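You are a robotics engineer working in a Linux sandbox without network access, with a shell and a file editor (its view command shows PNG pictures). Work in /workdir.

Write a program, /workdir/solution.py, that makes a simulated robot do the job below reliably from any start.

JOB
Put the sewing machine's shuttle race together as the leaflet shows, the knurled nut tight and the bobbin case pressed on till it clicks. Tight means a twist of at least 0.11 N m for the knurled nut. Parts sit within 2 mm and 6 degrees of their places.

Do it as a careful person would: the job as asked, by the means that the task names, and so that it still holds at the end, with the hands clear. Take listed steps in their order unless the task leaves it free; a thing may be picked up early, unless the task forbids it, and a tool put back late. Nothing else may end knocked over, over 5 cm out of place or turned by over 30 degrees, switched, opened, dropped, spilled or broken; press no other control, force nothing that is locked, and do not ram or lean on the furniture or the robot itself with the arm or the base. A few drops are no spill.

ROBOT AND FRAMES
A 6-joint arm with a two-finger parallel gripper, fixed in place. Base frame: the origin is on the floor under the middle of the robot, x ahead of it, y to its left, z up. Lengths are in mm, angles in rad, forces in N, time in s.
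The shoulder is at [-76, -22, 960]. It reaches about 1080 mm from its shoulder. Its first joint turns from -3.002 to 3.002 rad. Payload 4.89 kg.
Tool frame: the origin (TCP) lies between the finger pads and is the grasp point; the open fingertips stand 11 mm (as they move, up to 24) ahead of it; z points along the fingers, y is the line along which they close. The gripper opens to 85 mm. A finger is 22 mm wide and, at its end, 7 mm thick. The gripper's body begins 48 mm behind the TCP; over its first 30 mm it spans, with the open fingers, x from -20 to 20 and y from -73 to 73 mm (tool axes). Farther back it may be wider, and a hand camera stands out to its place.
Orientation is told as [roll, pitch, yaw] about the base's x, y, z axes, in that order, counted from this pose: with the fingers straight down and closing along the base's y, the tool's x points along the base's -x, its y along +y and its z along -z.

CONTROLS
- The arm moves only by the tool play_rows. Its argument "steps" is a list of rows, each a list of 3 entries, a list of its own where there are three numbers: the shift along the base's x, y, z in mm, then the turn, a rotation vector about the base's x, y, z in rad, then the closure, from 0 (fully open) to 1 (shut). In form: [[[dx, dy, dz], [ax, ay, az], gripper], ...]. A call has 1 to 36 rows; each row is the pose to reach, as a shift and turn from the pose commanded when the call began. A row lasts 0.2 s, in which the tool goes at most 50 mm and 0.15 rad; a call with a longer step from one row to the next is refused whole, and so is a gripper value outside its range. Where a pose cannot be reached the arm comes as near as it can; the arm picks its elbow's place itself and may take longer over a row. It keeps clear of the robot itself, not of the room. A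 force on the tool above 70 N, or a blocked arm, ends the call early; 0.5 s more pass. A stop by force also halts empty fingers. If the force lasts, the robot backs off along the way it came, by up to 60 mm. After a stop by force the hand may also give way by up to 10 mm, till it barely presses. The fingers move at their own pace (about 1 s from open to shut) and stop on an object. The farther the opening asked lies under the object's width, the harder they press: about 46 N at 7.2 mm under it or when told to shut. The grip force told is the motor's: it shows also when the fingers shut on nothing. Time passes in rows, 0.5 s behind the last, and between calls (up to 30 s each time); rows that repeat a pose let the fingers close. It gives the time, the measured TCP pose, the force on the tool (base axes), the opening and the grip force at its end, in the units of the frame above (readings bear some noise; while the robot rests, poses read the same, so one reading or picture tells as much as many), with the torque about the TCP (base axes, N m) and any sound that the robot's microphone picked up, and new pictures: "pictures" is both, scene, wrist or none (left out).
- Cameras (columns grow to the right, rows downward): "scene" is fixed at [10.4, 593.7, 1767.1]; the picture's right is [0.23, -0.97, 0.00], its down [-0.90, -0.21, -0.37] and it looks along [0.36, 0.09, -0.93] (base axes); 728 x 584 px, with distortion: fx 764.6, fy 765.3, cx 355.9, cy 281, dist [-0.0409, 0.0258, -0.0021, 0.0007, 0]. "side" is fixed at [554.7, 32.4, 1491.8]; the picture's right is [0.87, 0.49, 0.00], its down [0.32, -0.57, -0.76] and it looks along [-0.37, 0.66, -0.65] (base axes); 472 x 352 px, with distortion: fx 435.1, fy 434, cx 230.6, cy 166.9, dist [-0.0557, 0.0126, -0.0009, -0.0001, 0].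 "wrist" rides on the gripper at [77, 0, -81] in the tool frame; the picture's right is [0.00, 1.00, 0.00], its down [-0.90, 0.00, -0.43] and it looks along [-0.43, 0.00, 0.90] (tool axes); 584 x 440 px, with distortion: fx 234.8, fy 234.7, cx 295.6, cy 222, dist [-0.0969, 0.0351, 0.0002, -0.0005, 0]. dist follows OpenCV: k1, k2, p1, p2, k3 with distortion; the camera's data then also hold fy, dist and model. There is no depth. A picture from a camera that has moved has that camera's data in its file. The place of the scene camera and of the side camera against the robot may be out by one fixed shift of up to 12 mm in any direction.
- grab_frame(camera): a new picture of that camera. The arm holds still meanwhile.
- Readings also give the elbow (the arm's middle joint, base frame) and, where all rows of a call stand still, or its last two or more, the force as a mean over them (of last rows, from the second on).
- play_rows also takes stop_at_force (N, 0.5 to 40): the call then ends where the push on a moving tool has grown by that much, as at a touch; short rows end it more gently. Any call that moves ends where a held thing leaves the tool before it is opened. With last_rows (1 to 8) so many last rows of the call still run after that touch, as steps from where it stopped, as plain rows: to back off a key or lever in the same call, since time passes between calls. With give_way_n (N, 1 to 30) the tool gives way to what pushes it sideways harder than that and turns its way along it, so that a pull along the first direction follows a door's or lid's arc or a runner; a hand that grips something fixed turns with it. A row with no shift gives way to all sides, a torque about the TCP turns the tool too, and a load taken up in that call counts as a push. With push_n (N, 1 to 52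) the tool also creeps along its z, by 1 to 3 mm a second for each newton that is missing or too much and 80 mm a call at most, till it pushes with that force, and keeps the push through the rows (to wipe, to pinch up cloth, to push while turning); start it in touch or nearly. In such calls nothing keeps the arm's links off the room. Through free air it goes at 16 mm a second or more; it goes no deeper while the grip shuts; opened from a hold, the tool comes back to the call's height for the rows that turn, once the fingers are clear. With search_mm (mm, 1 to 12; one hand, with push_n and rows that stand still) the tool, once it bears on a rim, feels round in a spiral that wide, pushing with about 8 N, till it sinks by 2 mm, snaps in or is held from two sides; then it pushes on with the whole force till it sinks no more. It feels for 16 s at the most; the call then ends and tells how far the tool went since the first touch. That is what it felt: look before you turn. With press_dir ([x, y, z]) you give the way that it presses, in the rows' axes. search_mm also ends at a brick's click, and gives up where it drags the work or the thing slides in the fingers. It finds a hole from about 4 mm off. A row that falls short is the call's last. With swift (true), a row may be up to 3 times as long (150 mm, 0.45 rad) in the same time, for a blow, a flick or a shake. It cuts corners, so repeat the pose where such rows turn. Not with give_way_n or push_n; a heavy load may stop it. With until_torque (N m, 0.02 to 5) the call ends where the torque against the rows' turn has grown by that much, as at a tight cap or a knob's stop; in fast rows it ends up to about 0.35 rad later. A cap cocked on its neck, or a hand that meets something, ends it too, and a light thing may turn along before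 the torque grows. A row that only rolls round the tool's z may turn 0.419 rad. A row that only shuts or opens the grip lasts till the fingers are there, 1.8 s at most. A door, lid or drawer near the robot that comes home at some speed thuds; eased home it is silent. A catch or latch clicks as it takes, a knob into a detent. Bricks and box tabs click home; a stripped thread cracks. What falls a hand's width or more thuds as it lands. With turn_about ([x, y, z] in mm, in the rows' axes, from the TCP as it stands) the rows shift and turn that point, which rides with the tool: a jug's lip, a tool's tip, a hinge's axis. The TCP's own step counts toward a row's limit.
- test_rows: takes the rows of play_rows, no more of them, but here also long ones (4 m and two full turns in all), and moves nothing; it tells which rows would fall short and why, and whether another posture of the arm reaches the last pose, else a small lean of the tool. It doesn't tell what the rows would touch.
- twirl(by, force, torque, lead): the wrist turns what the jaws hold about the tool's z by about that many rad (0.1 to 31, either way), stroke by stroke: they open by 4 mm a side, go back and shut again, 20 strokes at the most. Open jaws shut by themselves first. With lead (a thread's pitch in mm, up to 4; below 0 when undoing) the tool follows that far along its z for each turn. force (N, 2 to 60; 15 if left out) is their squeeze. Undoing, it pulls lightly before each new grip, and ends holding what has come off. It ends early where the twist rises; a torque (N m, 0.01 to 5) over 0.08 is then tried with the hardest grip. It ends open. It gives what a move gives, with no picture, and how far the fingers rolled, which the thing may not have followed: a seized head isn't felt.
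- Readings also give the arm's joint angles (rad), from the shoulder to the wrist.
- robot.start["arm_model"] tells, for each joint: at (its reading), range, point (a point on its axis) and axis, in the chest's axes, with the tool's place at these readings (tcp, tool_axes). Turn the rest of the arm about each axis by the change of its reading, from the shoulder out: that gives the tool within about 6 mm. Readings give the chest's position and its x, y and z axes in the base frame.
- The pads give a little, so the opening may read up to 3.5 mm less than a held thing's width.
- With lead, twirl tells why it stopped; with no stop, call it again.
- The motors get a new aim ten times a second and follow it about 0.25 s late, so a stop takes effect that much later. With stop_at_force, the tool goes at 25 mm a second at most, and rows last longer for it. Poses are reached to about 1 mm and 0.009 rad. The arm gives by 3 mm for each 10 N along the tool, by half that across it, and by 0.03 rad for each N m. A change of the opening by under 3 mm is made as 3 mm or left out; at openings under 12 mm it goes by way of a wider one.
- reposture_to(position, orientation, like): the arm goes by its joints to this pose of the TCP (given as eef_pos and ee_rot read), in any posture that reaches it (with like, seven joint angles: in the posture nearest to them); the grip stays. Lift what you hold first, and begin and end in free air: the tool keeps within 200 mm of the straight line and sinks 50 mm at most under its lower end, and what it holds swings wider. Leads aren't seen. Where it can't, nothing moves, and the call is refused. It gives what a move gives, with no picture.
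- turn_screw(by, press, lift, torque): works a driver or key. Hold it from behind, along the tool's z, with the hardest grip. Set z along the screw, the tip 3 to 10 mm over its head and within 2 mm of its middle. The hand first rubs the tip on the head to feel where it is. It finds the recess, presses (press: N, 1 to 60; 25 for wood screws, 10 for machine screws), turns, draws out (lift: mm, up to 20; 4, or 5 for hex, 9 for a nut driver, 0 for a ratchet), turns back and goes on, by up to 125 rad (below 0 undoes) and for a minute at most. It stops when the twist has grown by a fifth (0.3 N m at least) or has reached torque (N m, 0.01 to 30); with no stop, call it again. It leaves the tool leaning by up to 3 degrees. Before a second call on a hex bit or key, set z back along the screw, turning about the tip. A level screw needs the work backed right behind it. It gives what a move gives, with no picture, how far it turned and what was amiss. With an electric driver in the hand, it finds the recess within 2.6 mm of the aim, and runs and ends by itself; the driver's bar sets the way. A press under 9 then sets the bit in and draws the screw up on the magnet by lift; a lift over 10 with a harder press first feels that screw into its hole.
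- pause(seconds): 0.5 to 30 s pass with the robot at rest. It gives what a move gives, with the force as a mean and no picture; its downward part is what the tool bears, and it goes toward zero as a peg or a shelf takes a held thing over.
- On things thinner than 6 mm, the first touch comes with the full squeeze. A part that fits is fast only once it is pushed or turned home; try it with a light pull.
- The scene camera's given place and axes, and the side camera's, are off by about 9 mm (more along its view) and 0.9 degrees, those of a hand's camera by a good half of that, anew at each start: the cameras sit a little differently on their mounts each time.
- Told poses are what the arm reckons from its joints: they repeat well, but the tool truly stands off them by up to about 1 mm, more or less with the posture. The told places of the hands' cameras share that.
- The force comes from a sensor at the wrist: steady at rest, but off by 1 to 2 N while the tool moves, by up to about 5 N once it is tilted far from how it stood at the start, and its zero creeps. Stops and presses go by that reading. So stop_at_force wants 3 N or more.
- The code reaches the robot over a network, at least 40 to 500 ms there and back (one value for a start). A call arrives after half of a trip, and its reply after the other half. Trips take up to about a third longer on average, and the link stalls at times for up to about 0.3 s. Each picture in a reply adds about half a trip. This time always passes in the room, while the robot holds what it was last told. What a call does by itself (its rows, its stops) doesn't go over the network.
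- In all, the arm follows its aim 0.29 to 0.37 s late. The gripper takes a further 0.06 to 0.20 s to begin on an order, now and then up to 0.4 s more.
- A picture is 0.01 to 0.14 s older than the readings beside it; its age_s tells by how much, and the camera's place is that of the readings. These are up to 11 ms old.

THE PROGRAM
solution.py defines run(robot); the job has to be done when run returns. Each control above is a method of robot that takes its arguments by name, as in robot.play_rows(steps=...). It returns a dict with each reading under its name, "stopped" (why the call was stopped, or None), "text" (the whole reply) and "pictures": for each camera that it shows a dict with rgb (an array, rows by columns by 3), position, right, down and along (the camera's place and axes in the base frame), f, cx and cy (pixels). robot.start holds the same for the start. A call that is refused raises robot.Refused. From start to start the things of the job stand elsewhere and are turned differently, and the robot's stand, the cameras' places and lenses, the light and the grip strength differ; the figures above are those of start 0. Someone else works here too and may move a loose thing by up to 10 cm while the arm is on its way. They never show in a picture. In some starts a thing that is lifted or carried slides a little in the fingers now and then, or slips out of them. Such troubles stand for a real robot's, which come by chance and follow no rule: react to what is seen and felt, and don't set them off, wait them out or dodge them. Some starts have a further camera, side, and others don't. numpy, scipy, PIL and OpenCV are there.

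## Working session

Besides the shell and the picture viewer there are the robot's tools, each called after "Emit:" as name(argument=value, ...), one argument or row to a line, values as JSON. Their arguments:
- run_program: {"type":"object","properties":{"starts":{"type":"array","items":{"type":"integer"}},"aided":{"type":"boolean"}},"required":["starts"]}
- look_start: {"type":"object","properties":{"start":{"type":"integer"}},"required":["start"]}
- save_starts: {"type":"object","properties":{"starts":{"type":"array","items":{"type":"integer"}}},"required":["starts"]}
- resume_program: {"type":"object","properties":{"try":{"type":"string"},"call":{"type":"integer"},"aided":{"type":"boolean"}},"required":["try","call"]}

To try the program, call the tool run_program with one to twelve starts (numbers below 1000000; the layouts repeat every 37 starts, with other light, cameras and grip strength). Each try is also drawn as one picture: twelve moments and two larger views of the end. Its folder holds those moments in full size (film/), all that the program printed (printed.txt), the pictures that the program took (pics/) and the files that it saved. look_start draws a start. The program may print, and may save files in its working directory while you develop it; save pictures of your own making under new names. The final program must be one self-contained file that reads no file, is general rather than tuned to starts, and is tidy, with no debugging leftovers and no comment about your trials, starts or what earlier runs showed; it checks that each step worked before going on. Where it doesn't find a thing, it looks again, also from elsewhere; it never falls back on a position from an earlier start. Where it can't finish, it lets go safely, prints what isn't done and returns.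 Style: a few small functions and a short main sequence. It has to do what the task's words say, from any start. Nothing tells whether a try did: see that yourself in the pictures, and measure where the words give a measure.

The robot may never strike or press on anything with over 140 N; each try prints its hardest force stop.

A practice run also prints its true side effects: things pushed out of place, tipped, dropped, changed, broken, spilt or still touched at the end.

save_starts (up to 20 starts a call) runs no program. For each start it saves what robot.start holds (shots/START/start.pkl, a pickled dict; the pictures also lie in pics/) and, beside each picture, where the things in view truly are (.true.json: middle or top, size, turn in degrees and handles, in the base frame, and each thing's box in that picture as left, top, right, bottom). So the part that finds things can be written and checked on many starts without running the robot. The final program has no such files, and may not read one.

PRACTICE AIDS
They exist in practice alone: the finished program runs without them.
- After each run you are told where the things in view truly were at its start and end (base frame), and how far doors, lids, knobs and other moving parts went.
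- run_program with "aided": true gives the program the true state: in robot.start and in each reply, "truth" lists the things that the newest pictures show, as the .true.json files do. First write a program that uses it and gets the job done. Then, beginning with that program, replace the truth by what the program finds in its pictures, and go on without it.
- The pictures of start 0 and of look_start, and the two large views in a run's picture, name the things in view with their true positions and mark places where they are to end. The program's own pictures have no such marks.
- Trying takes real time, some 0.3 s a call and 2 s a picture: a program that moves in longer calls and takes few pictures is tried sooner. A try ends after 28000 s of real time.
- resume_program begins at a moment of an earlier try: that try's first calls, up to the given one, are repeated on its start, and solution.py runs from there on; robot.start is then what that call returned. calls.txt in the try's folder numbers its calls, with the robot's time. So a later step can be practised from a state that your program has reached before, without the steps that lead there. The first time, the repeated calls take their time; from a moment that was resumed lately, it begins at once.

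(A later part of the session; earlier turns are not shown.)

```bash
cd /workdir && ls && cat build.py && wc -l src/* && cat src/a_shapes.py src/b_models.py
```

```text
build.py
bundle.pkl
cal.pkl
cands.pkl
collect.py
core.py
data.py
devlib.py
fits0.pkl
fits1.pkl
g1.py
g2.py
g3.py
g4.py
g5.py
geo.py
o0.txt
o1.txt
par4.pkl
par_race.pkl
pics
runs
shots
solution.py
src
start0
summ.py
t1.py
t10.py
t11.py
t12.py
t2.py
t3.py
t4.py
t5.py
t6.py
t7.py
t8.py
t9.py
v
import glob,sys
s=''.join(open(f).read() for f in sorted(glob.glob('/workdir/src/[a-y]_*.py')))
open('/workdir/core.py','w').write(s)
if len(sys.argv)>1:
    open('/workdir/solution.py','w').write(s+''.join(open('/workdir/'+f).read() for f in sys.argv[1:] if f!='clean'))
  137 src/a_shapes.py
   56 src/b_models.py
  211 src/c_vision.py
  109 src/c_wparts.py
   93 src/d_arm.py
  124 src/e_bench.py
   68 src/f_plan.py
    4 src/y_trace.py
  802 total
"""Puts the shuttle race together: hook, bobbin, ring, nut and case, in the leaflet's order.

Things are found by matching the edges of their shapes to the pictures. Poses are 4 x 4
matrices in the base frame (mm). The race's own frame has its origin on the work board
under the race's middle, x from the stud to the pin and y toward the leaflet.
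"""
from dataclasses import dataclass
from itertools import product

import cv2
import numpy as np
from numpy.linalg import inv, norm
from scipy import fft, ndimage
from scipy.spatial.transform import Rotation

X, Y, Z = np.eye(3)
DEG = np.pi / 180


# ---------------------------------------------------------------- poses and shapes

def pose(at=(0, 0, 0), turn=(0, 0, 0)):
    frame = np.eye(4)
    frame[:3, :3] = Rotation.from_rotvec(turn).as_matrix()
    frame[:3, 3] = at
    return frame


def apply(frame, points):
    """Points carried by one pose, or by each pose of a stack."""
    moved = np.asarray(points, float) @ np.swapaxes(frame[..., :3, :3], -1, -2)
    return moved + (frame[:, None, :3, 3] if frame.ndim == 3 else frame[:3, 3])


def turn_of(frame):
    return Rotation.from_matrix(frame[..., :3, :3]).as_rotvec()


def unit(vectors):
    return vectors / (norm(vectors, axis=-1, keepdims=True) + 1e-12)


def angle_between(a, b):
    return np.arccos(np.clip((a * b).sum(-1), -1, 1))


def righting(axis, onto):
    """The turn that brings one direction onto another."""
    return unit(np.cross(axis, onto)) * angle_between(axis, onto)


def turned(frame, about, turn):
    return pose(about, turn) @ pose(-about) @ frame


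def line(start, end, facing=(0, 0, 0)):
    """Edge samples: rows of point, direction and, on an outline of a round wall, its normal."""
    count = int(np.clip(norm(end - start) / 1.5, 1, 40))
    return [[start + (end - start) * (i + 0.5) / count, unit(end - start), facing]
            for i in range(count)]


class Box:
    def __init__(self, x, y, z):
        self.spans = np.array([sorted(x), sorted(y), sorted(z)], float)

    def distance(self, x, y, z):
        gaps = [np.abs(v - span.mean()) - np.ptp(span) / 2 for v, span in zip((x, y, z), self.spans)]
        return np.maximum(np.maximum(gaps[0], gaps[1]), gaps[2])

    def edges(self):
        corners = np.array(list(product(*self.spans)))
        return [sample for a, b in product(corners, corners)
                if (a != b).sum() == 1 and (b >= a).all() for sample in line(a, b)]


class Round:
    """An upright cylinder or cone; with a bore a tube, of which an arc (degrees) may be kept."""

    def __init__(self, radius, z, at=(0, 0), top=None, bore=0, arc=(0, 360)):
        self.radii, self.z, self.at = (radius, top or radius), z, np.array([*at, 0.0])
        self.bore, self.arc = bore, np.radians(arc)

    def distance(self, x, y, z):
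        x, y = x - self.at[0], y - self.at[1]
        r, (low, high) = np.sqrt(x * x + y * y), self.z
        wall = self.radii[0] + (self.radii[1] - self.radii[0]) * np.clip((z - low) / (high - low), 0, 1)
        gap = np.maximum(r - wall, np.maximum(low - z, z - high))
        if self.bore:
            gap = np.maximum(gap, self.bore - r)
        if np.ptp(self.arc) < 6:
            aside = np.abs((np.arctan2(y, x) - self.arc.mean() + np.pi) % (2 * np.pi) - np.pi)
            gap = np.maximum(gap, r * (aside - np.ptp(self.arc) / 2))
        return gap

    def spokes(self, count):
        angles = self.arc[0] + np.ptp(self.arc) * (np.arange(count) + 0.5) / count
        return [np.cos(a) * X + np.sin(a) * Y for a in angles]

    def edges(self):
        rims = [*zip(self.radii, self.z), (self.bore, self.z[1]), (self.bore, self.z[0])]
        found = [[self.at + r * out + z * Z, np.cross(Z, out), 0 * Z] for r, z in rims if r
                 for out in self.spokes(max(8, int(np.ptp(self.arc) * r / 1.5)))]
        if self.radii[0] == self.radii[1]:
            for out in self.spokes(round(np.ptp(self.arc) / (10 * DEG))):
                found += line(*[self.at + r * out + z * Z for r, z in rims[:2]], out)
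        if np.ptp(self.arc) < 6:
            for a in self.arc:
                ends = [self.at + r * (np.cos(a) * X + np.sin(a) * Y) + z * Z for r, z in rims]
                for i in range(4):
                    found += line(ends[i - 1], ends[i])
        return found


class Shape:
    """Solids less holes, with samples of the edges that jut out."""

    def __init__(self, solids, holes=()):
        self.solids, self.holes = solids, holes
        rows = np.array([row for piece in (*solids, *holes) for row in piece.edges()], float)
        points, ways, facing = rows.transpose(1, 0, 2)
        across = unit(np.cross(ways, (0.01, 0.02, 1)))
        probes = [points + 0.2 * (np.cos(a) * across + np.sin(a) * np.cross(ways, across))
                  for a in (np.arange(16) + 0.5) * np.pi / 8]
        buried = (self.distance(np.array(probes)) < 0).sum(0)
        keep = np.where(facing.any(1), np.abs(buried - 8) < 2, (buried > 1) & (buried < 7))
        self.points, self.ways, self.facing = points[keep], ways[keep], facing[keep]
        self.radius = norm(self.points[:, :2], axis=1).max()
        self.middle = (self.points[:, 2].min() + self.points[:, 2].max()) / 2 * Z

    def distance(self, points):
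        """About how far points lie outside of the shape (below 0: inside)."""
        xyz = np.moveaxis(points, -1, 0).astype(np.float32, order="C")
        gap = np.minimum.reduce([solid.distance(*xyz) for solid in self.solids])
        for hole in self.holes:
            gap = np.maximum(gap, -hole.distance(*xyz))
        return gap


# ---------------------------------------------------------------- what the things look like

RACE = Shape([
    Box((-59.7, 59.7), (-39.6, 39.6), (0.7, 17.7)), Round(28, (20, 26.4)), Round(28, (26.4, 35.2), bore=21.2),
    Box((-44, -26), (-6.6, 6.6), (20, 35.2)), Box((26, 44), (-6.6, 6.6), (20, 35.2)),
    Round(21.4, (26.4, 33.7), bore=15.3, arc=(203.7, 336.3)),
    Round(2.65, (35.2, 48.5), (-38, 0)), Round(1.5, (35.2, 44), (38, 0))])
BOARD = Shape([
    Box((-200, 200), (-110, 90), (-9, 0)), Box((-170, -150), (-69, -41), (0, 8)),
    Box((-135, -115), (26, 50), (0, 8)), Box((109, 115), (23, 53), (0, 8)), Box((155, 161), (23, 53), (0, 8))])
BENCH = Shape(RACE.solids + BOARD.solids)
ROOM = Shape(BENCH.solids + [
    Box((-345, 900), (-125, 600), (-60, -9)), Box((-59, 59), (-39, 39), (0, 20)), Round(7.5, (0, 8), (-100, -50)),
    Box((180, 270), (165, 300), (-9, 16)), Box((133, 900), (290, 600), (-9, 400))])
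LEAFLET, LEAFLET_FOOT = Shape([Box((-310, 133), (0, 200), (0, 330))]), pose((0, 146, -9), -35.8 * DEG * X)

HOOK = Shape([
    Round(13.55, (0.5, 6.9)), Round(20.9, (0.5, 9.1), bore=17, arc=(-14.5, 194.5)),
    Round(17.1, (0.5, 3), bore=13.4, arc=(-17, 197)), Round(2.5, (6.9, 19.3))])
BOBBIN = Shape([Round(10.15, (0, 11.5), bore=2.75)])
RING = Shape(
    [Round(28, (0.3, 4.1), bore=18.3), Box((-45, -26), (-7.1, 7.1), (0.3, 4.1)), Box((26, 45), (-7.1, 7.1), (0.3, 4.1)),
     Box((-7.45, -5.35), (20, 27), (4.1, 12)), Box((5.35, 7.45), (20, 27), (4.1, 12)),
     Box((-7.45, -3.3), (20, 27), (4.1, 4.6)), Box((3.3, 7.45), (20, 27), (4.1, 4.6))],
    [Round(2.9, (0.3, 4.1), (-38, 0)), Round(2.1, (0.3, 4.1), (38, 0))])
NUT = Shape([Round(5.8, (0, 3), bore=2.55), Round(9.8, (3, 15.3), bore=2.55)])
CASE = Shape(
    [Round(12.25, (0, 14.8)), Round(12.25, (14.8, 16.3), top=10.9), Box((-8.7, 8.7), (-3, 3), (16.3, 16.9)),
     Box((-2.1, 2.1), (12, 26), (11, 13.1))],
    [Round(10.6, (0, 13.5))])


def lead(width):
    """How far the fingertips stand ahead of the TCP at this opening."""
    return 24 - (width - 10) ** 2 / 420


def fingers(narrow, wide):
    """All that the fingers sweep between two openings, in the tool's frame."""
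    return Shape([Box((-half, half), (side * (narrow / 2 + inner), side * (wide / 2 + outer)), (back, lead(narrow) - short))
                  for side in (-1, 1) for half, inner, outer, back, short in
                  ((11, 0, 7, -15, 0), (12, 6, 13, -20, 13), (14, 6, 22, -48, 24))])


def hull(narrow, wide):
    """Points on the outside of the hand and its camera, with a margin away from the fingertips."""
    inner, outer, tip = narrow / 2, wide / 2, lead(narrow)
    cuts = [(11, inner, tip), (11, (inner + outer + 7) / 2, tip), (11, outer + 7, tip), (11, inner, tip - 9),
            (11, outer + 8, tip - 10), (11, inner, tip - 20), (13, outer + 14, tip - 20), (12, inner, tip - 34),
            (16, outer + 22, tip - 34), (20, outer + 32, tip - 50), (25, 78, -44), (25, 45, -44), (25, 15, -44),
            (25, 78, -80), (50, 15, -74), (35, 42, -74), (50, 15, -115), (35, 42, -115), (52, 20, -160)]
    camera = product((50, 78, 106), (-30, 0, 30), (-58, -115))
    return np.array([(k * x, side * y, z) for x, y, z in cuts for k in (-1, -0.5, 0, 0.5, 1) for side in (-1, 1)]
                    + list(camera))
```

```bash
cd /workdir && cat src/c_vision.py src/c_wparts.py
```

```text
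# ---------------------------------------------------------------- vision

def grain(image):
    """Edge directions as doubled angles: about 1 in size on a clear edge, 0 on plain ground."""
    slope = cv2.Scharr(image, -1, 1, 0) + 1j * cv2.Scharr(image, -1, 0, 1)
    power = (np.abs(slope) ** 2).sum(2)
    floor = 8 * np.median(power[power > 0]) + 3000 if power.any() else 1
    return ((slope ** 2).sum(2) / (power + floor)).astype(np.complex64)


def square_to(runs):
    return unit(runs)[:, ::-1] * (-1, 1)


class View:
    """One picture, its camera's pose, and the (shape, pose) pairs that may hide things in it."""

    def __init__(self, picture, mount=np.eye(4), screens=()):
        axes = np.transpose([picture[key] for key in ("right", "down", "along")])
        self.told = pose(picture["position"], turn_of(axes))
        self.pose, self.screens, self.lens = self.told @ mount, list(screens), picture
        self.image = cv2.GaussianBlur(16 * np.sqrt(picture["rgb"].astype(np.float32) + 8), (0, 0), 0.6)
        self.grain = grain(self.image)
        self.noise = 3 + 2 * np.median(norm(self.image[:, 1:] - self.image[:, :-1], axis=2))

    @property
    def eye(self):
        return self.pose[:3, 3]

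    def project(self, points):
        local = (points - self.eye) @ self.pose[:3, :3]
        depth = np.maximum(local[..., 2], 0.4 * norm(local, axis=-1))
        x, y = local[..., 0] / depth, local[..., 1] / depth
        (k1, k2, p1, p2, k3), lens, r2 = self.lens["dist"], self.lens, x * x + y * y
        bulge = 1 + r2 * (k1 + r2 * (k2 + r2 * k3))
        u = x * bulge + 2 * p1 * x * y + p2 * (r2 + 2 * x * x)
        v = y * bulge + 2 * p2 * x * y + p1 * (r2 + 2 * y * y)
        return np.stack([lens["f"] * u + lens["cx"], lens["fy"] * v + lens["cy"]], -1)

    def sample(self, pixels):
        return cv2.remap(self.image, pixels.astype(np.float32), None, cv2.INTER_CUBIC,
                         borderMode=cv2.BORDER_REPLICATE)

    def edges(self, shape, frame, quick=False):
        """The shape's edge samples that can be seen: points and directions in its own frame."""
        rays = unit(apply(inv(frame), self.eye) - shape.points)
        pick = np.flatnonzero(np.abs((rays * shape.facing).sum(1)) < np.sin(5 * DEG))
        steps = (np.geomspace(2.7, 32, 11) if quick else np.geomspace(2.7, 120, 45)) - 2
        paths = shape.points[pick, None] + steps[:, None] * rays[pick, None]
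        free = shape.distance(paths).min(1) > -0.15
        for other, place in () if quick else self.screens:
            free[free] = other.distance(apply(inv(place) @ frame, paths[free])).min(1) > -0.5
        pixels = self.project(apply(frame, shape.points[pick]))
        free &= ((pixels > 5) & (pixels < np.array(self.image.shape[1::-1]) - 6)).all(1)
        return shape.points[pick[free]], shape.ways[pick[free]]

    def match(self, shape, frame, reach):
        """Pairs each visible sample with an edge in the picture, at most reach pixels across.

        Gives the samples, the pixels found, the edges' run in the picture and the pairs' weights.
        """
        points, ways = self.edges(shape, frame)
        pixels = self.project(apply(frame, points))
        run = 1.5 * (self.project(apply(frame, points + ways)) - pixels)
        if not len(points):
            return points, pixels, run, np.zeros(0)
        across, steps = square_to(run), np.arange(-reach - 0.75, reach + 0.8, 0.25)
        profile = np.mean([self.sample((pixels + k * unit(run))[:, None] + steps[:, None] * across[:, None])
                           for k in (-1.2, 0, 1.2)], 0)
        slope, steps = norm(profile[:, 4:] - profile[:, :-4], axis=2), steps[3:-3]
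        before, peak, after = slope[:, :-2], slope[:, 1:-1], slope[:, 2:]
        merit = (peak >= before) * (peak > after) * np.sqrt(peak) * np.exp(-(steps / reach) ** 2)
        best = np.arange(len(points)), merit.argmax(1)
        bend = np.minimum(before[best] + after[best] - 2 * peak[best], -1e-6)
        offset = steps[best[1]] + np.clip((before[best] - after[best]) / bend / 8, -0.25, 0.25)
        weight = (merit[best] > 0) * peak[best] ** 2 / (peak[best] ** 2 + self.noise ** 2)
        return points, pixels + offset[:, None] * across, run, weight

    def support(self, shape, frame):
        """Pixels of the shape's edges that the picture bears out, and pixels of them in view."""
        points, found, run, weight = self.match(shape, frame, 2)
        pixels, length, way = self.project(apply(frame, points)), norm(run, axis=1), unit(run) @ (1, 1j)
        apart = ((pixels[:, None] - pixels) @ (1, 1j)) * way.conj()
        alike = np.maximum(((way[:, None] * way.conj()) ** 2).real, 0)
        length /= np.maximum((np.exp(-apart.real ** 2 / 12 - apart.imag ** 2 / 2) * alike) @ length / 6.2, 1)
        seen = -(ndimage.map_coordinates(self.grain, found.T[::-1], order=1) * way.conj() ** 2).real
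        seen *= (weight > 0) * np.exp(-0.8 * norm(found - pixels, axis=1) ** 2)
        return np.array([seen @ length, length.sum() + 1e-6])

    def misfit(self, frame, matched):
        points, pixels, run, weight = matched
        return weight * ((self.project(apply(frame, points)) - pixels) * square_to(run)).sum(1)

    def spots(self, known, level):
        """Points at a height where the picture is busy with edges that no known thing explains."""
        plain = np.ones(self.grain.shape, bool)
        for shape, frame in known:
            pixels = self.project(apply(frame, self.edges(shape, frame)[0])).astype(int)
            plain[pixels[:, 1], pixels[:, 0]] = False
        field = self.grain * np.abs(self.grain) ** 3 * (ndimage.distance_transform_edt(plain) > 5)
        busy = ndimage.gaussian_filter(np.abs(field), 7) - np.abs(ndimage.gaussian_filter(field, 7))
        rows, columns = np.nonzero((busy == ndimage.maximum_filter(busy, 27)) & (busy > 0.04))
        lens = self.lens
        matrix = np.array([[lens["f"], 0, lens["cx"]], [0, lens["fy"], lens["cy"]], [0, 0, 1]])
        flat = [cv2.undistortPoints(np.float32(pixel), matrix, np.array(lens["dist"])).ravel()
                for pixel in zip(columns, rows)]
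        rays = [self.pose[:3, :3] @ (*xy, 1) for xy in flat]
        return [self.eye + ray * (level - self.eye[2]) / ray[2] for ray in rays]

    def yellowness(self, centre):
        """About 0.6 on brass, 0.25 on wood and 0 on steel."""
        pixels = self.project(centre + np.array(list(product((-4, 0, 4), repeat=3))))
        red, green, blue = np.median((self.sample(pixels[None])[0] / 16) ** 2, 0)
        return (green - blue) / red


def sweep(shape, views, frames, half, step, rises=(0,)):
    """Slides the shape, in each of the poses, up to half mm aside and up by each of the rises.

    Gives (score, pose) for the best place of each, the best first.
    """
    centre = np.mean([apply(frame, shape.middle) for frame in frames], 0)
    size = fft.next_fast_len(int(2 * (half + 1.2 * shape.radius + 8) / step))
    ticks = np.arange(size) - size // 2
    ground = centre + step * np.stack([*np.meshgrid(ticks, ticks), np.zeros((size, size))], -1)
    blur = np.exp(-14 * (fft.fftfreq(size) ** 2 + fft.fftfreq(size)[:, None] ** 2)).astype(np.float32)
    fields = [blur * fft.fft2(grain(view.sample(view.project(ground)))) for view in views]
    near, found = np.flatnonzero(np.abs(ticks) * step <= half), []

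    def cell(view, points):
        rays = points - view.eye
        flat = (view.eye + rays * (centre[2] - view.eye[2]) / rays[:, 2:] - centre) / step
        return flat[:, 0] + 1j * flat[:, 1]

    for frame in frames:
        total, length = 0, 1
        for view, field in zip(views, fields):
            points, ways = view.edges(shape, frame, quick=True)
            spots = cell(view, apply(frame, points))
            along, spots = (cell(view, apply(frame, points + ways)) - spots) * step, np.round(spots)
            stamp = np.zeros((size, size), np.complex64)
            np.add.at(stamp, (spots.imag.astype(int), spots.real.astype(int)), -along * np.sign(along))
            stamp /= np.maximum(np.abs(stamp) / 1.5, 1)
            score = fft.ifft2(field * fft.fft2(stamp).conj()).real
            total += np.array([score[np.ix_((near + int(k.imag)) % size, (near + int(k.real)) % size)]
                               for k in np.round(cell(view, centre + np.outer(rises, Z)))])
            length += np.abs(stamp).sum()
        level, row, column = np.unravel_index(total.argmax(), total.shape)
        shift = step * ticks[near[column]], step * ticks[near[row]], rises[level]
        found.append((total.max() / np.sqrt(length * len(views)), pose(shift) @ frame))
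    return sorted(found, key=lambda hit: -hit[0])


def refine(shape, frame, views, reaches=(4, 3, 2, 1.5), slack=(9, 9, 9, 0.3, 0.3, 0.3), along=np.eye(4)):
    """Fits a pose to the pictures. Slack is how far it may shift and turn, in the given axes."""
    axes, change = pose(apply(frame, shape.middle), turn_of(along)), np.zeros(6)

    def placed(v):
        return axes @ pose(v[:3] * slack[:3], v[3:] * slack[3:]) @ inv(axes) @ frame

    for reach in reaches:
        matches = [view.match(shape, placed(change), reach) for view in views]

        def errors(v):
            moved = placed(v)
            return np.concatenate([view.misfit(moved, m) for view, m in zip(views, matches)])

        change = settle(errors, change, reach)
    return placed(change)


def agreement(shape, frame, views):
    """How well the pictures bear a pose out: 0.45 and more where it is right."""
    return np.divide(*np.sum([view.support(shape, frame) for view in views], 0))


def settle(errors, start, reach):
    """Robust Gauss-Newton steps on pixel errors, with a unit prior on every unknown."""
    values = start.copy()
    for _ in range(3):
        now = errors(values)
        slopes = np.array([(errors(values + 1e-3 * axis) - now) / 1e-3 for axis in np.eye(len(values))])
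        weighted = slopes / (1 + (now / (0.3 * reach)) ** 2)
        values -= np.linalg.solve(weighted @ slopes.T + np.eye(len(values)), weighted @ now + values)
    return values


def calibrate(race, views):
    """The race's pose, and how the hand camera truly sits against its told pose."""
    def unpack(v):
        mount = pose(6 * v[4:7], 0.01 * v[7:])
        for view in views:
            view.pose = view.told @ mount
        return race @ pose(20 * v[:3], 0.05 * v[3] * Z), mount

    def errors(v):
        place = unpack(v)[0]
        return np.concatenate([view.misfit(place, m) for view, m in zip(views, matches)])

    values, matches = np.zeros(10), []
    for view in views:
        guess = sweep(RACE, [view], [race], 25, 1)[0][1]
        guess = refine(RACE, guess, [view], (5, 4, 3, 2), (9, 9, 9, 0.02, 0.02, 0.02))
        matches.append(view.match(RACE, guess, 2))
    for reach in (40, 10, 4, 4, 3, 2, 1.5):
        values = settle(errors, values, reach)
        if reach < 10:
            matches = [view.match(BENCH, unpack(values)[0], reach) for view in views]
    return unpack(values)


# ---------------------------------------------------------------- the loose parts

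def attitudes(shape, leans, headings=range(0, 360, 15), spins=(0,)):
    """Poses of a shape that rests on level ground with its middle over the origin (degrees)."""
    frames = [pose(turn=h * DEG * Z) @ pose(turn=lean * DEG * X) @ pose(turn=spin * DEG * Z)
              for lean, h, spin in product(leans, headings, spins)]
    for frame in frames:
        frame[:3, 3] = -apply(frame, shape.middle) * (1, 1, 0) - apply(frame, shape.points)[:, 2].min() * Z
    return frames


def flipped(height, axis):
    return pose(2 * height * Z, np.pi * axis)


def grips(at, span, width, closings, pitches=range(-180, 180, 15)):
    """Tool poses that pinch an upright strip of a part: (pose, width, length of strip in the pads)."""
    strip, found = np.array(at) + np.linspace(*span, 40)[:, None] * Z, []
    for closing, pitch in product(closings, pitches):
        frame = pose(strip.mean(0), closing * DEG * Z) @ pose(turn=pitch * DEG * Y) @ DOWN
        for aside, depth in product((0, -6, 6) if pitch else (0,), np.arange(-1, 9, 1.5 if pitch else 0.5)):
            tool = frame.copy()
            tool[:3, 3] += frame[:3, :3] @ (aside, 0, depth - lead(width))
            x, _, z = ((strip - tool[:3, 3]) @ tool[:3, :3]).T
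            found.append((tool, width, np.ptp(span) * np.mean((np.abs(x) < 10.5) & (z < lead(width)))))
    return [grip for grip in found if grip[2] > min(4.5, 0.6 * np.ptp(span))]


@dataclass(eq=False)
class Part:
    name: str
    shape: Shape
    lies: list      # groups of attitudes in which it may be found
    twins: list     # turns of it that look much alike
    grips: list
    seat: tuple     # its place in the race's frame
    entry: float    # the height over its seat at which it first meets the race
    keyed: bool     # whether it has to face one way on its seat
    tipping: float  # the lean (degrees) from which it surely falls back upright


DOWN = pose(turn=np.pi * Y)
AROUND, ASKEW = range(0, 360, 15), range(0, 360, 60)
SPINS = [pose(turn=a * Z) for a in (-0.25, -0.1, 0.1, 0.25)]
NUDGES = [pose(turn=0.1 * axis) for axis in (X, -X, Y, -Y)] + [pose(2.5 * Z), pose(-2.5 * Z)]

hook = Part(
    "shuttle hook", HOOK,
    [attitudes(HOOK, [0]), attitudes(HOOK, [22], ASKEW, AROUND), attitudes(HOOK, [150], spins=[180])], SPINS,
    grips((0, 0, 0), (7, 18.5), 5, AROUND) + grips((0, 0, 0), (0.5, 9), 41.8, (90, 270)),
    (0, 0, 26.2), 9, True, 55)
bobbin = Part(
    "bobbin", BOBBIN,
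    [attitudes(BOBBIN, [0], [0]), attitudes(BOBBIN, [25], ASKEW), attitudes(BOBBIN, [90])], [],
    grips((0, 0, 0), (0, 11.5), 20.3, AROUND), (0, 0, 33.1), 14.5, False, 40)
ring = Part(
    "race ring", RING,
    [attitudes(RING, [0], range(0, 180, 10)), attitudes(RING, [14], ASKEW, range(0, 180, 10))],
    [pose(turn=np.pi * Z), flipped(2.2, X), flipped(2.2, Y)],
    grips((0, 23.5, 0), (4.1, 12), 14.9, (90, 270)), (0, 0, 35.2), 16, True, 70)
nut = Part(
    "knurled nut", NUT,
    [attitudes(NUT, [0], [0]), attitudes(NUT, [25], ASKEW), attitudes(NUT, [90])], [flipped(9.15, X)],
    grips((0, 0, 0), (3, 15.3), 19.6, AROUND), (-38, 0, 39.3), 12, False, 20)
case = Part(
    "bobbin case", CASE,
    [attitudes(CASE, [0]), attitudes(CASE, [24], ASKEW, AROUND), attitudes(CASE, [180]),
     attitudes(CASE, [90], spins=[-115, 115])], SPINS + [flipped(8, Y)],
    grips((0, 0, 0), (0, 14.8), 24.5, AROUND), (0, 0, 33.1), 14.5, True, 35)
PARTS = hook, bobbin, ring, nut, case


def merit(part, frame, views):
    """Rewards edges that are borne out, and a little the right side up."""
    seen, due = np.mean([view.support(part.shape, frame) for view in views], 0)
    return seen - 0.2 * due + 4 * frame[2, 2]


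def likeness(part, frame, views):
    """The agreement of the edges, but none where the colour is wrong."""
    brass = np.mean([view.yellowness(apply(frame, part.shape.middle)) for view in views]) > 0.36
    return agreement(part.shape, frame, views) * (part not in (bobbin, nut) or brass == (part is nut))


def best_fit(part, frames, views, reaches=(4, 3, 2, 1.5)):
    return max((refine(part.shape, frame, views, reaches) for frame in frames),
               key=lambda frame: merit(part, frame, views))


def glimpse(part, view, ground):
    """A rough pose for the part near a point of the board, from one distant view."""
    hits = [sweep(part.shape, [view], pose(ground) @ group, 8 + 0.9 * part.shape.radius, 1.4)[0] for group in part.lies]
    return best_fit(part, [frame for _, frame in sorted(hits, key=lambda hit: -hit[0])[:2]], [view], (3, 2))


def identify(part, views, ground):
    """The pose that fits close views best, of all that the part may have near a point of the board."""
    best = best_fit(part, [frame for group in part.lies for _, frame in sweep(
        part.shape, views, pose(ground) @ group, 22, 1, np.arange(-12, 25, 2.5))[:3]], views)
    for changes in (NUDGES, part.twins, NUDGES, part.twins):
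        best = best_fit(part, [best] + [best @ change for change in changes], views, (2.5, 1.5, 1.5))
    if abs(best[2, 2]) > np.cos(16 * DEG):
        level = turned(best, apply(best, 2 * part.shape.middle), righting(best[:3, 2], np.sign(best[2, 2]) * Z))
        level = refine(part.shape, level, views, (2, 1.5, 1.5), (9, 9, 9, 0, 0, 0.3))
        if merit(part, level, views) > merit(part, best, views) - 10:
            return level
    return best
```

```bash
cd /workdir && cat src/d_arm.py src/e_bench.py src/f_plan.py src/y_trace.py
```

```text
# ---------------------------------------------------------------- the arm

class Trouble(Exception):
    """A step did not work."""


class Arm:
    """Moves, grips and takes pictures; knows what the arm can reach."""

    def __init__(self, robot):
        self.robot, self.closure, self.mount, self.eyepieces = robot, 0.0, np.eye(4), []
        self.shoulder = np.add(robot.start["chest position"], robot.start["arm_model"]["point"][0])
        self.read(robot.start)

    def read(self, reply):
        self.reply, self.width = reply, reply["width"]
        self.tool = pose(reply["eef_pos"], Rotation.from_euler("xyz", reply["ee_rot"]).as_rotvec())
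        self.tool[:3, :3] *= (-1, 1, -1)
        return reply

    def wrist(self, tool):
        """For tool poses: the wrist's three housings, and the axis from which the roll counts."""
        centre = tool[..., :3, 3] - 242 * tool[..., :3, 2]
        x, y = np.moveaxis(centre - self.shoulder, -1, 0)[:2]
        bearing = np.arctan2(y, x) - np.arcsin(134 / np.maximum(np.hypot(x, y), 134))
        side = np.stack([-np.sin(bearing), np.cos(bearing), 0 * x], -1)
        link = unit(np.cross(tool[..., :3, 2], side))
        return np.stack([centre, centre - 100 * link, centre - 100 * link - 134 * side], -2), link

    def roll(self, tool):
        link = self.wrist(tool)[1]
        return np.arctan2((link * tool[..., :3, 1]).sum(-1), -(link * tool[..., :3, 0]).sum(-1))

    def reaches(self, tool):
        stretch = norm(self.wrist(tool)[0][..., 2, :] - self.shoulder, axis=-1)
        return (stretch < 810) & (np.abs(self.roll(tool)) < 2.95)

    def aimed(self, at, pointing, roll):
        """The tool pose at a place, with its fingers' direction and the last joint's roll."""
        tool = pose(at)
        tool[:3, 2] = unit(np.asarray(pointing, float))
        link = self.wrist(tool)[1]
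        tool[:3, 0] = -np.cos(roll) * link - np.sin(roll) * np.cross(tool[:3, 2], link)
        tool[:3, 1] = np.cross(tool[:3, 2], tool[:3, 0])
        return tool

    def drawn_in(self, tool):
        """The same pose, moved toward the robot as far as is needed to reach it."""
        inward, roll = unit((self.shoulder - tool[:3, 3]) * (1, 1, 0)), np.clip(self.roll(tool), -2.9, 2.9)
        ways = [tool] + [self.aimed(tool[:3, 3] + d * inward, tool[:3, 2], roll) for d in range(0, 400, 4)]
        return next((way for way in ways if self.reaches(way)), tool)

    def path(self, start, goal, pace=40):
        """Poses along the line from one pose to another, easing in and out."""
        rolls = self.roll(start), self.roll(goal)
        swing = max(abs(rolls[1] - rolls[0]) + 2 * norm(goal[:3, 2] - start[:3, 2]), norm(turn_of(goal @ inv(start))))
        count = int(1.5 * max(norm(goal[:3, 3] - start[:3, 3]) / pace, swing / 0.12)) + 1
        shares = [s * s * (3 - 2 * s) for s in np.linspace(0, 1, count + 1)]
        return [self.aimed(*((1 - s) * start + s * goal)[:3, [3, 2]].T, np.interp(s, (0, 1), rolls))
                for s in shares]

    def play(self, poses, start, **options):
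        rows = [[list(p[:3, 3] - start[:3, 3]), list(turn_of(p @ inv(start))), self.closure] for p in poses]
        return self.read(self.robot.play_rows(steps=rows, **options))

    def move(self, goal, pace=40, **options):
        """True if the tool got there without being stopped."""
        path = self.path(self.tool, goal, pace)
        return not any(self.play(path[i + 1:i + 23], path[i], **options)["stopped"]
                       for i in range(0, len(path) - 1, 22))

    def stay(self, rows, **options):
        return self.play([self.tool] * rows, self.tool, **options)

    def open_to(self, width):
        self.closure = float(np.clip(1 - width / 85.3, 0, 1))
        self.stay(3)

    def look(self, screens=()):
        """A picture from the hand. The camera's told pose also gives the tool's, free of backlash."""
        view = View(self.robot.grab_frame(camera="wrist")["pictures"]["wrist"], self.mount)
        if self.tool is not getattr(self, "pictured", None):
            self.eyepieces.append(inv(self.tool) @ view.told)
        eyepieces = np.array(self.eyepieces)
        self.tool = self.pictured = view.told @ inv(pose(eyepieces[:, :3, 3].mean(0), turn_of(eyepieces).mean(0)))
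        view.screens = [(fingers(self.width, self.width), self.tool), *screens]
        return view


class Lost(Exception):
    """Something that the job needs cannot be found or reached."""


# ---------------------------------------------------------------- the bench

class Bench:
    """Knows where the race and the parts are, and takes the hand about clear of them."""

    def __init__(self, arm):
        self.arm, self.race, self.places, self.leads, self.fitted = arm, None, {}, {}, []

    def seat(self, part):
        return self.race @ pose(part.seat)

    def things(self, but=None):
        return [(ROOM, self.race), (LEAFLET, self.race @ LEAFLET_FOOT)] + [
            (part.shape, frame) for part, frame in self.places.items() if part is not but]

    def clearance(self, tools, points, but=None):
        """For a stack of tool poses: the least room around points of the hand and around the wrist."""
        spots = np.concatenate([apply(tools, points), self.arm.wrist(tools)[0]], 1)
        gaps = np.min([shape.distance(apply(inv(frame), spots)) for shape, frame in self.things(but)], 0)
        return np.minimum(gaps[:, :-3].min(1), gaps[:, -3:].min(1) - 70)

    def travel(self, goal, part=None, held=None):
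        """Goes to a pose: straight if it is near and the way is free, else up, across and down."""
        arm, start = self.arm, self.arm.tool
        points = hull(arm.width, arm.width)
        if part:
            points = np.vstack([points, apply(held, part.shape.points[::6])])
        lows = [apply(tool, points)[:, 2].min() - self.race[2, 3] for tool in (start, goal)]
        for level in range(20 if norm(goal[:2, 3] - start[:2, 3]) < 60 else 44, 150, 8):
            ends = [arm.drawn_in(pose(max(level - low, 0) * Z) @ tool) for low, tool in zip(lows, (start, goal))]
            if self.clearance(np.array(arm.path(*ends, 15)), points, part).min() > 6:
                break
        for via in (*ends, goal):
            if norm(via - arm.tool) > 2 or via is goal and norm(via - ends[1]) > 0.01:
                if not arm.move(via):
                    raise Trouble("a move was stopped")

    def viewpoint(self, target, yaw, ahead, height, pitch=0):
        """A pose over a point, with the camera turned by yaw from the robot's side."""
        sideways = np.cross(unit((target - self.arm.shoulder) * (1, 1, 0)), Z)
        tools = np.array([
            pose(target, lean * sideways) @ pose(turn=(turn_of(self.race)[2] + np.pi / 2 + yaw) * Z)
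            @ pose((ahead, 0, height + higher), -pitch * Y) @ DOWN
            for higher in range(0, 80, 12) for lean in (0, 0.1, 0.2, 0.3, 0.45)])
        free = self.arm.reaches(tools) & (self.clearance(tools, hull(85, 85)) > 12)
        return tools[free.argmax()] if free.any() else self.arm.drawn_in(tools[-1])

    def view(self, *viewpoint):
        self.travel(self.viewpoint(*viewpoint))
        return self.arm.look()

    def survey(self):
        """Finds the race from the scene camera, then measures it and the hand camera from close by."""
        view = View(self.arm.robot.grab_frame(camera="scene")["pictures"]["scene"])
        hits = []
        for level in range(680, 861, 30):
            centre = view.eye + view.pose[:3, 2] * (level - view.eye[2]) / view.pose[2, 2]
            facing = np.arctan2(centre[1], centre[0]) - np.pi / 2
            hits += sweep(BENCH, [view], [pose(centre, (facing + a * DEG) * Z) for a in range(-75, 76, 3)], 300, 3.5)[:1]
        self.race = refine(BENCH, max(hits, key=lambda hit: hit[0])[1], [view], (8, 6, 4, 3, 2), (20, 20, 20, 0, 0, 0.1))
        views = [self.view(self.race[:3, 3], 0, 10, 200)]
        guess = sweep(BENCH, views, [self.race @ pose(turn=a * DEG * Z) for a in (-2, 0, 2)], 60, 2)[0][1]
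        self.race = refine(BENCH, guess, views, (8, 6, 4, 3, 2), (20, 20, 20, 0, 0, 0.05))
        views += [self.view(self.race[:3, 3], *viewpoint)
                  for viewpoint in ((-1.4, 20, 80), (0, -20, 90, 0.5), (0, 45, 80), (1.4, 20, 80))]
        self.race, self.arm.mount = calibrate(self.race, views)
        return agreement(BENCH, self.race, views)

    def scan(self, yaw=0):
        """Looks over the table, and notes for each loose part the places where it may be, likeliest first."""
        loose, sightings = [part for part in PARTS if part not in self.fitted], []
        known = [(BENCH, self.race)] + [(part.shape, self.places[part]) for part in self.fitted]
        for x, y in ((220, -50), (220, 90), (0, 90), (0, -50), (-220, -50), (-220, 90)):
            view = self.view(apply(self.race, (x, y, 0)), yaw, 35, 135)
            for spot in view.spots(known, self.race[2, 3]):
                u, v, _ = apply(inv(self.race), spot)
                if abs(u - x) < 118 and abs(v - y) < 78:
                    frames = [glimpse(part, view, spot - 3 * Z) for part in loose]
                    sightings += [(likeness(part, frame, [view]) * min(1, part.shape.radius / 20) ** 0.25, part, frame)
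                                  for part, frame in zip(loose, frames)]
        self.places, self.leads, spare = {part: self.places[part] for part in self.fitted}, {part: [] for part in loose}, []
        for _, part, frame in sorted(sightings, key=lambda sighting: -sighting[0]):
            taken = any(norm(frame[:2, 3] - place[:2, 3]) < other.shape.radius + 5 for other, place in self.places.items())
            if taken:
                spare.append((part, frame))
            else:
                self.places.setdefault(part, frame)
                self.leads[part].append(frame)
        for part, frame in spare:
            self.leads[part].append(frame)
        return sightings

    def inspect(self, part, guess):
        """Looks at a place from three sides; the part's pose if it is there."""
        middle = apply(guess, part.shape.middle)
        ground = np.append(middle[:2], self.race[2, 3] + (25 if self.on_race(middle) else 0))
        yaws = (-1.4, 0, 1.4) if self.arm.roll(self.arm.tool) > 0 else (1.4, 0, -1.4)
        views = [self.view(ground, yaw, 22, 52) for yaw in yaws]
        for view in views:
            view.screens += [(RACE, self.race)] + [(other.shape, self.places[other]) for other in self.fitted]
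        frame = identify(part, views, ground)
        trace("inspect", part, frame, likeness(part, frame, views))
        return frame if likeness(part, frame, views) > 0.38 else None

    def on_race(self, point):
        return (np.abs(apply(inv(self.race), point)[:2]) < (55, 35)).all()

    def find(self, part):
        """Looks where the part was last seen, then all over the table and from other sides."""
        for yaw in (None, 0, 0.8, -0.8):
            if yaw is not None:
                self.scan(yaw)
            guesses = [self.places.pop(part)] if part in self.places else []
            for frame in [] if yaw is None else self.leads[part] + [self.seat(part)]:
                if all(norm(frame[:2, 3] - other[:2, 3]) > 15 for other in guesses):
                    guesses.append(frame)
            for guess in guesses[:3 if yaw == 0 else 6]:
                frame = self.inspect(part, guess)
                if frame is not None:
                    self.places[part] = frame
                    return frame
        raise Lost(f"the {part.name} is nowhere to be seen")


# ---------------------------------------------------------------- choosing a grip

GAPE = 11  # how much wider than a part the fingers open for it


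def open_grips(bench, part, frame):
    """The grips by which the part can be taken where it lies: poses in its frame, widths and costs."""
    poses, widths, lengths = map(np.array, zip(*part.grips))
    tools, room = frame @ poses, np.full(len(poses), -1.0)
    usable = (tools[:, 2, 2] < -0.4) & bench.arm.reaches(tools) & bench.arm.reaches(pose(50 * Z) @ tools)
    for width in set(widths):
        pick = np.flatnonzero(usable & (widths == width))
        points = apply(inv(poses[pick]), part.shape.points[::2])
        pick = pick[fingers(width + 2.6, width + GAPE).distance(points).min(1, initial=9) > 1.1]
        room[pick] = bench.clearance(tools[pick], hull(width, width + GAPE), part)
    costs = (8 * angle_between(tools[:, :3, 2], -Z) ** 2 + 20 * np.abs(tools[:, 2, 1]) ** 2
             - np.minimum(lengths, 10) - np.minimum(room, 3) + 0.1 * bench.arm.roll(tools) ** 2)
    return poses[room > 1.2], widths[room > 1.2], costs[room > 1.2]


def best_pair(bench, part, options, goals, gape):
    """The cheapest (grip, width, goal) with which the hand also has room at the goal, or None."""
    poses, widths, costs = options
    tools = np.array(goals)[:, None] @ poses
    costs = (costs + 8 * angle_between(tools[..., :3, 2], -Z) ** 2 + 20 * np.abs(tools[..., 2, 1]) ** 2
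             + 0.3 * tools[..., :3, 0] @ bench.race[:3, 1])
    usable = (tools[..., 2, 2] < -0.4) & bench.arm.reaches(tools) & bench.arm.reaches(pose(50 * Z) @ tools)
    order = np.argwhere(usable)[np.argsort(costs[usable])]
    for start in range(0, min(len(order), 9000), 600):
        goal, grip = order[start:start + 600].T
        room = np.zeros(len(grip))
        for width in set(widths[grip]):
            same = widths[grip] == width
            room[same] = bench.clearance(tools[goal, grip][same], hull(width, width + gape), part)
        if (room > 1.2).any():
            best = np.where(room > 1.2, costs[goal, grip] - np.minimum(room, 2.5), np.inf).argmin()
            return poses[grip[best]], widths[grip[best]], goals[goal[best]]
    return None


def free_spot(bench, part):
    """The roomiest place on the front of the board, to put a part down and take it anew."""
    spots = apply(bench.race, [(x, y, 0) for x in (-130, 100, 115, 130, 145) for y in (-55, -40, -25, -10)])
    rests = apply(bench.race, BENCH.points[BENCH.points[:, 2] > 1])
    taken = np.vstack([rests] + [apply(frame, other.shape.points) for other, frame in bench.places.items() if other is not part])
    return max(spots, key=lambda spot: norm((taken - spot)[:, :2], axis=1).min())


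def plan(bench, part, frame):
    """A grip, its width and where to take the part: to its seat (None) or, better turned, to the board."""
    options = poses, widths, costs = open_grips(bench, part, frame)
    slant = angle_between(poses[:, :3, 2], -Z)
    straight = slant < (0.01 if part is nut else 0.3)
    seats = [bench.seat(part) @ pose(turn=a * DEG * Z) for a in ([0] if part.keyed else AROUND)]
    found = best_pair(bench, part, (poses[straight], widths[straight], (costs + 8 * slant)[straight]), seats, 7)
    if found:
        return (*found, True)
    spot, toward_robot = pose(free_spot(bench, part), turn_of(bench.race)), range(-90, 91, 15)
    for goals in (attitudes(part.shape, [0]), attitudes(part.shape, [part.tipping / 2], range(0, 360, 30), ASKEW),
                  attitudes(part.shape, [part.tipping], range(0, 360, 30), ASKEW),
                  attitudes(part.shape, [90], toward_robot, (-115, -90, 90, 115)),
                  attitudes(part.shape, [90], toward_robot, (-50, 0, 50)), attitudes(part.shape, [180])):
        found = best_pair(bench, part, options, spot @ goals, GAPE)
        if found:
            return (*found, False)
    raise Lost(f"the hand cannot get at the {part.name}")


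def trace(*a):
    pass
```

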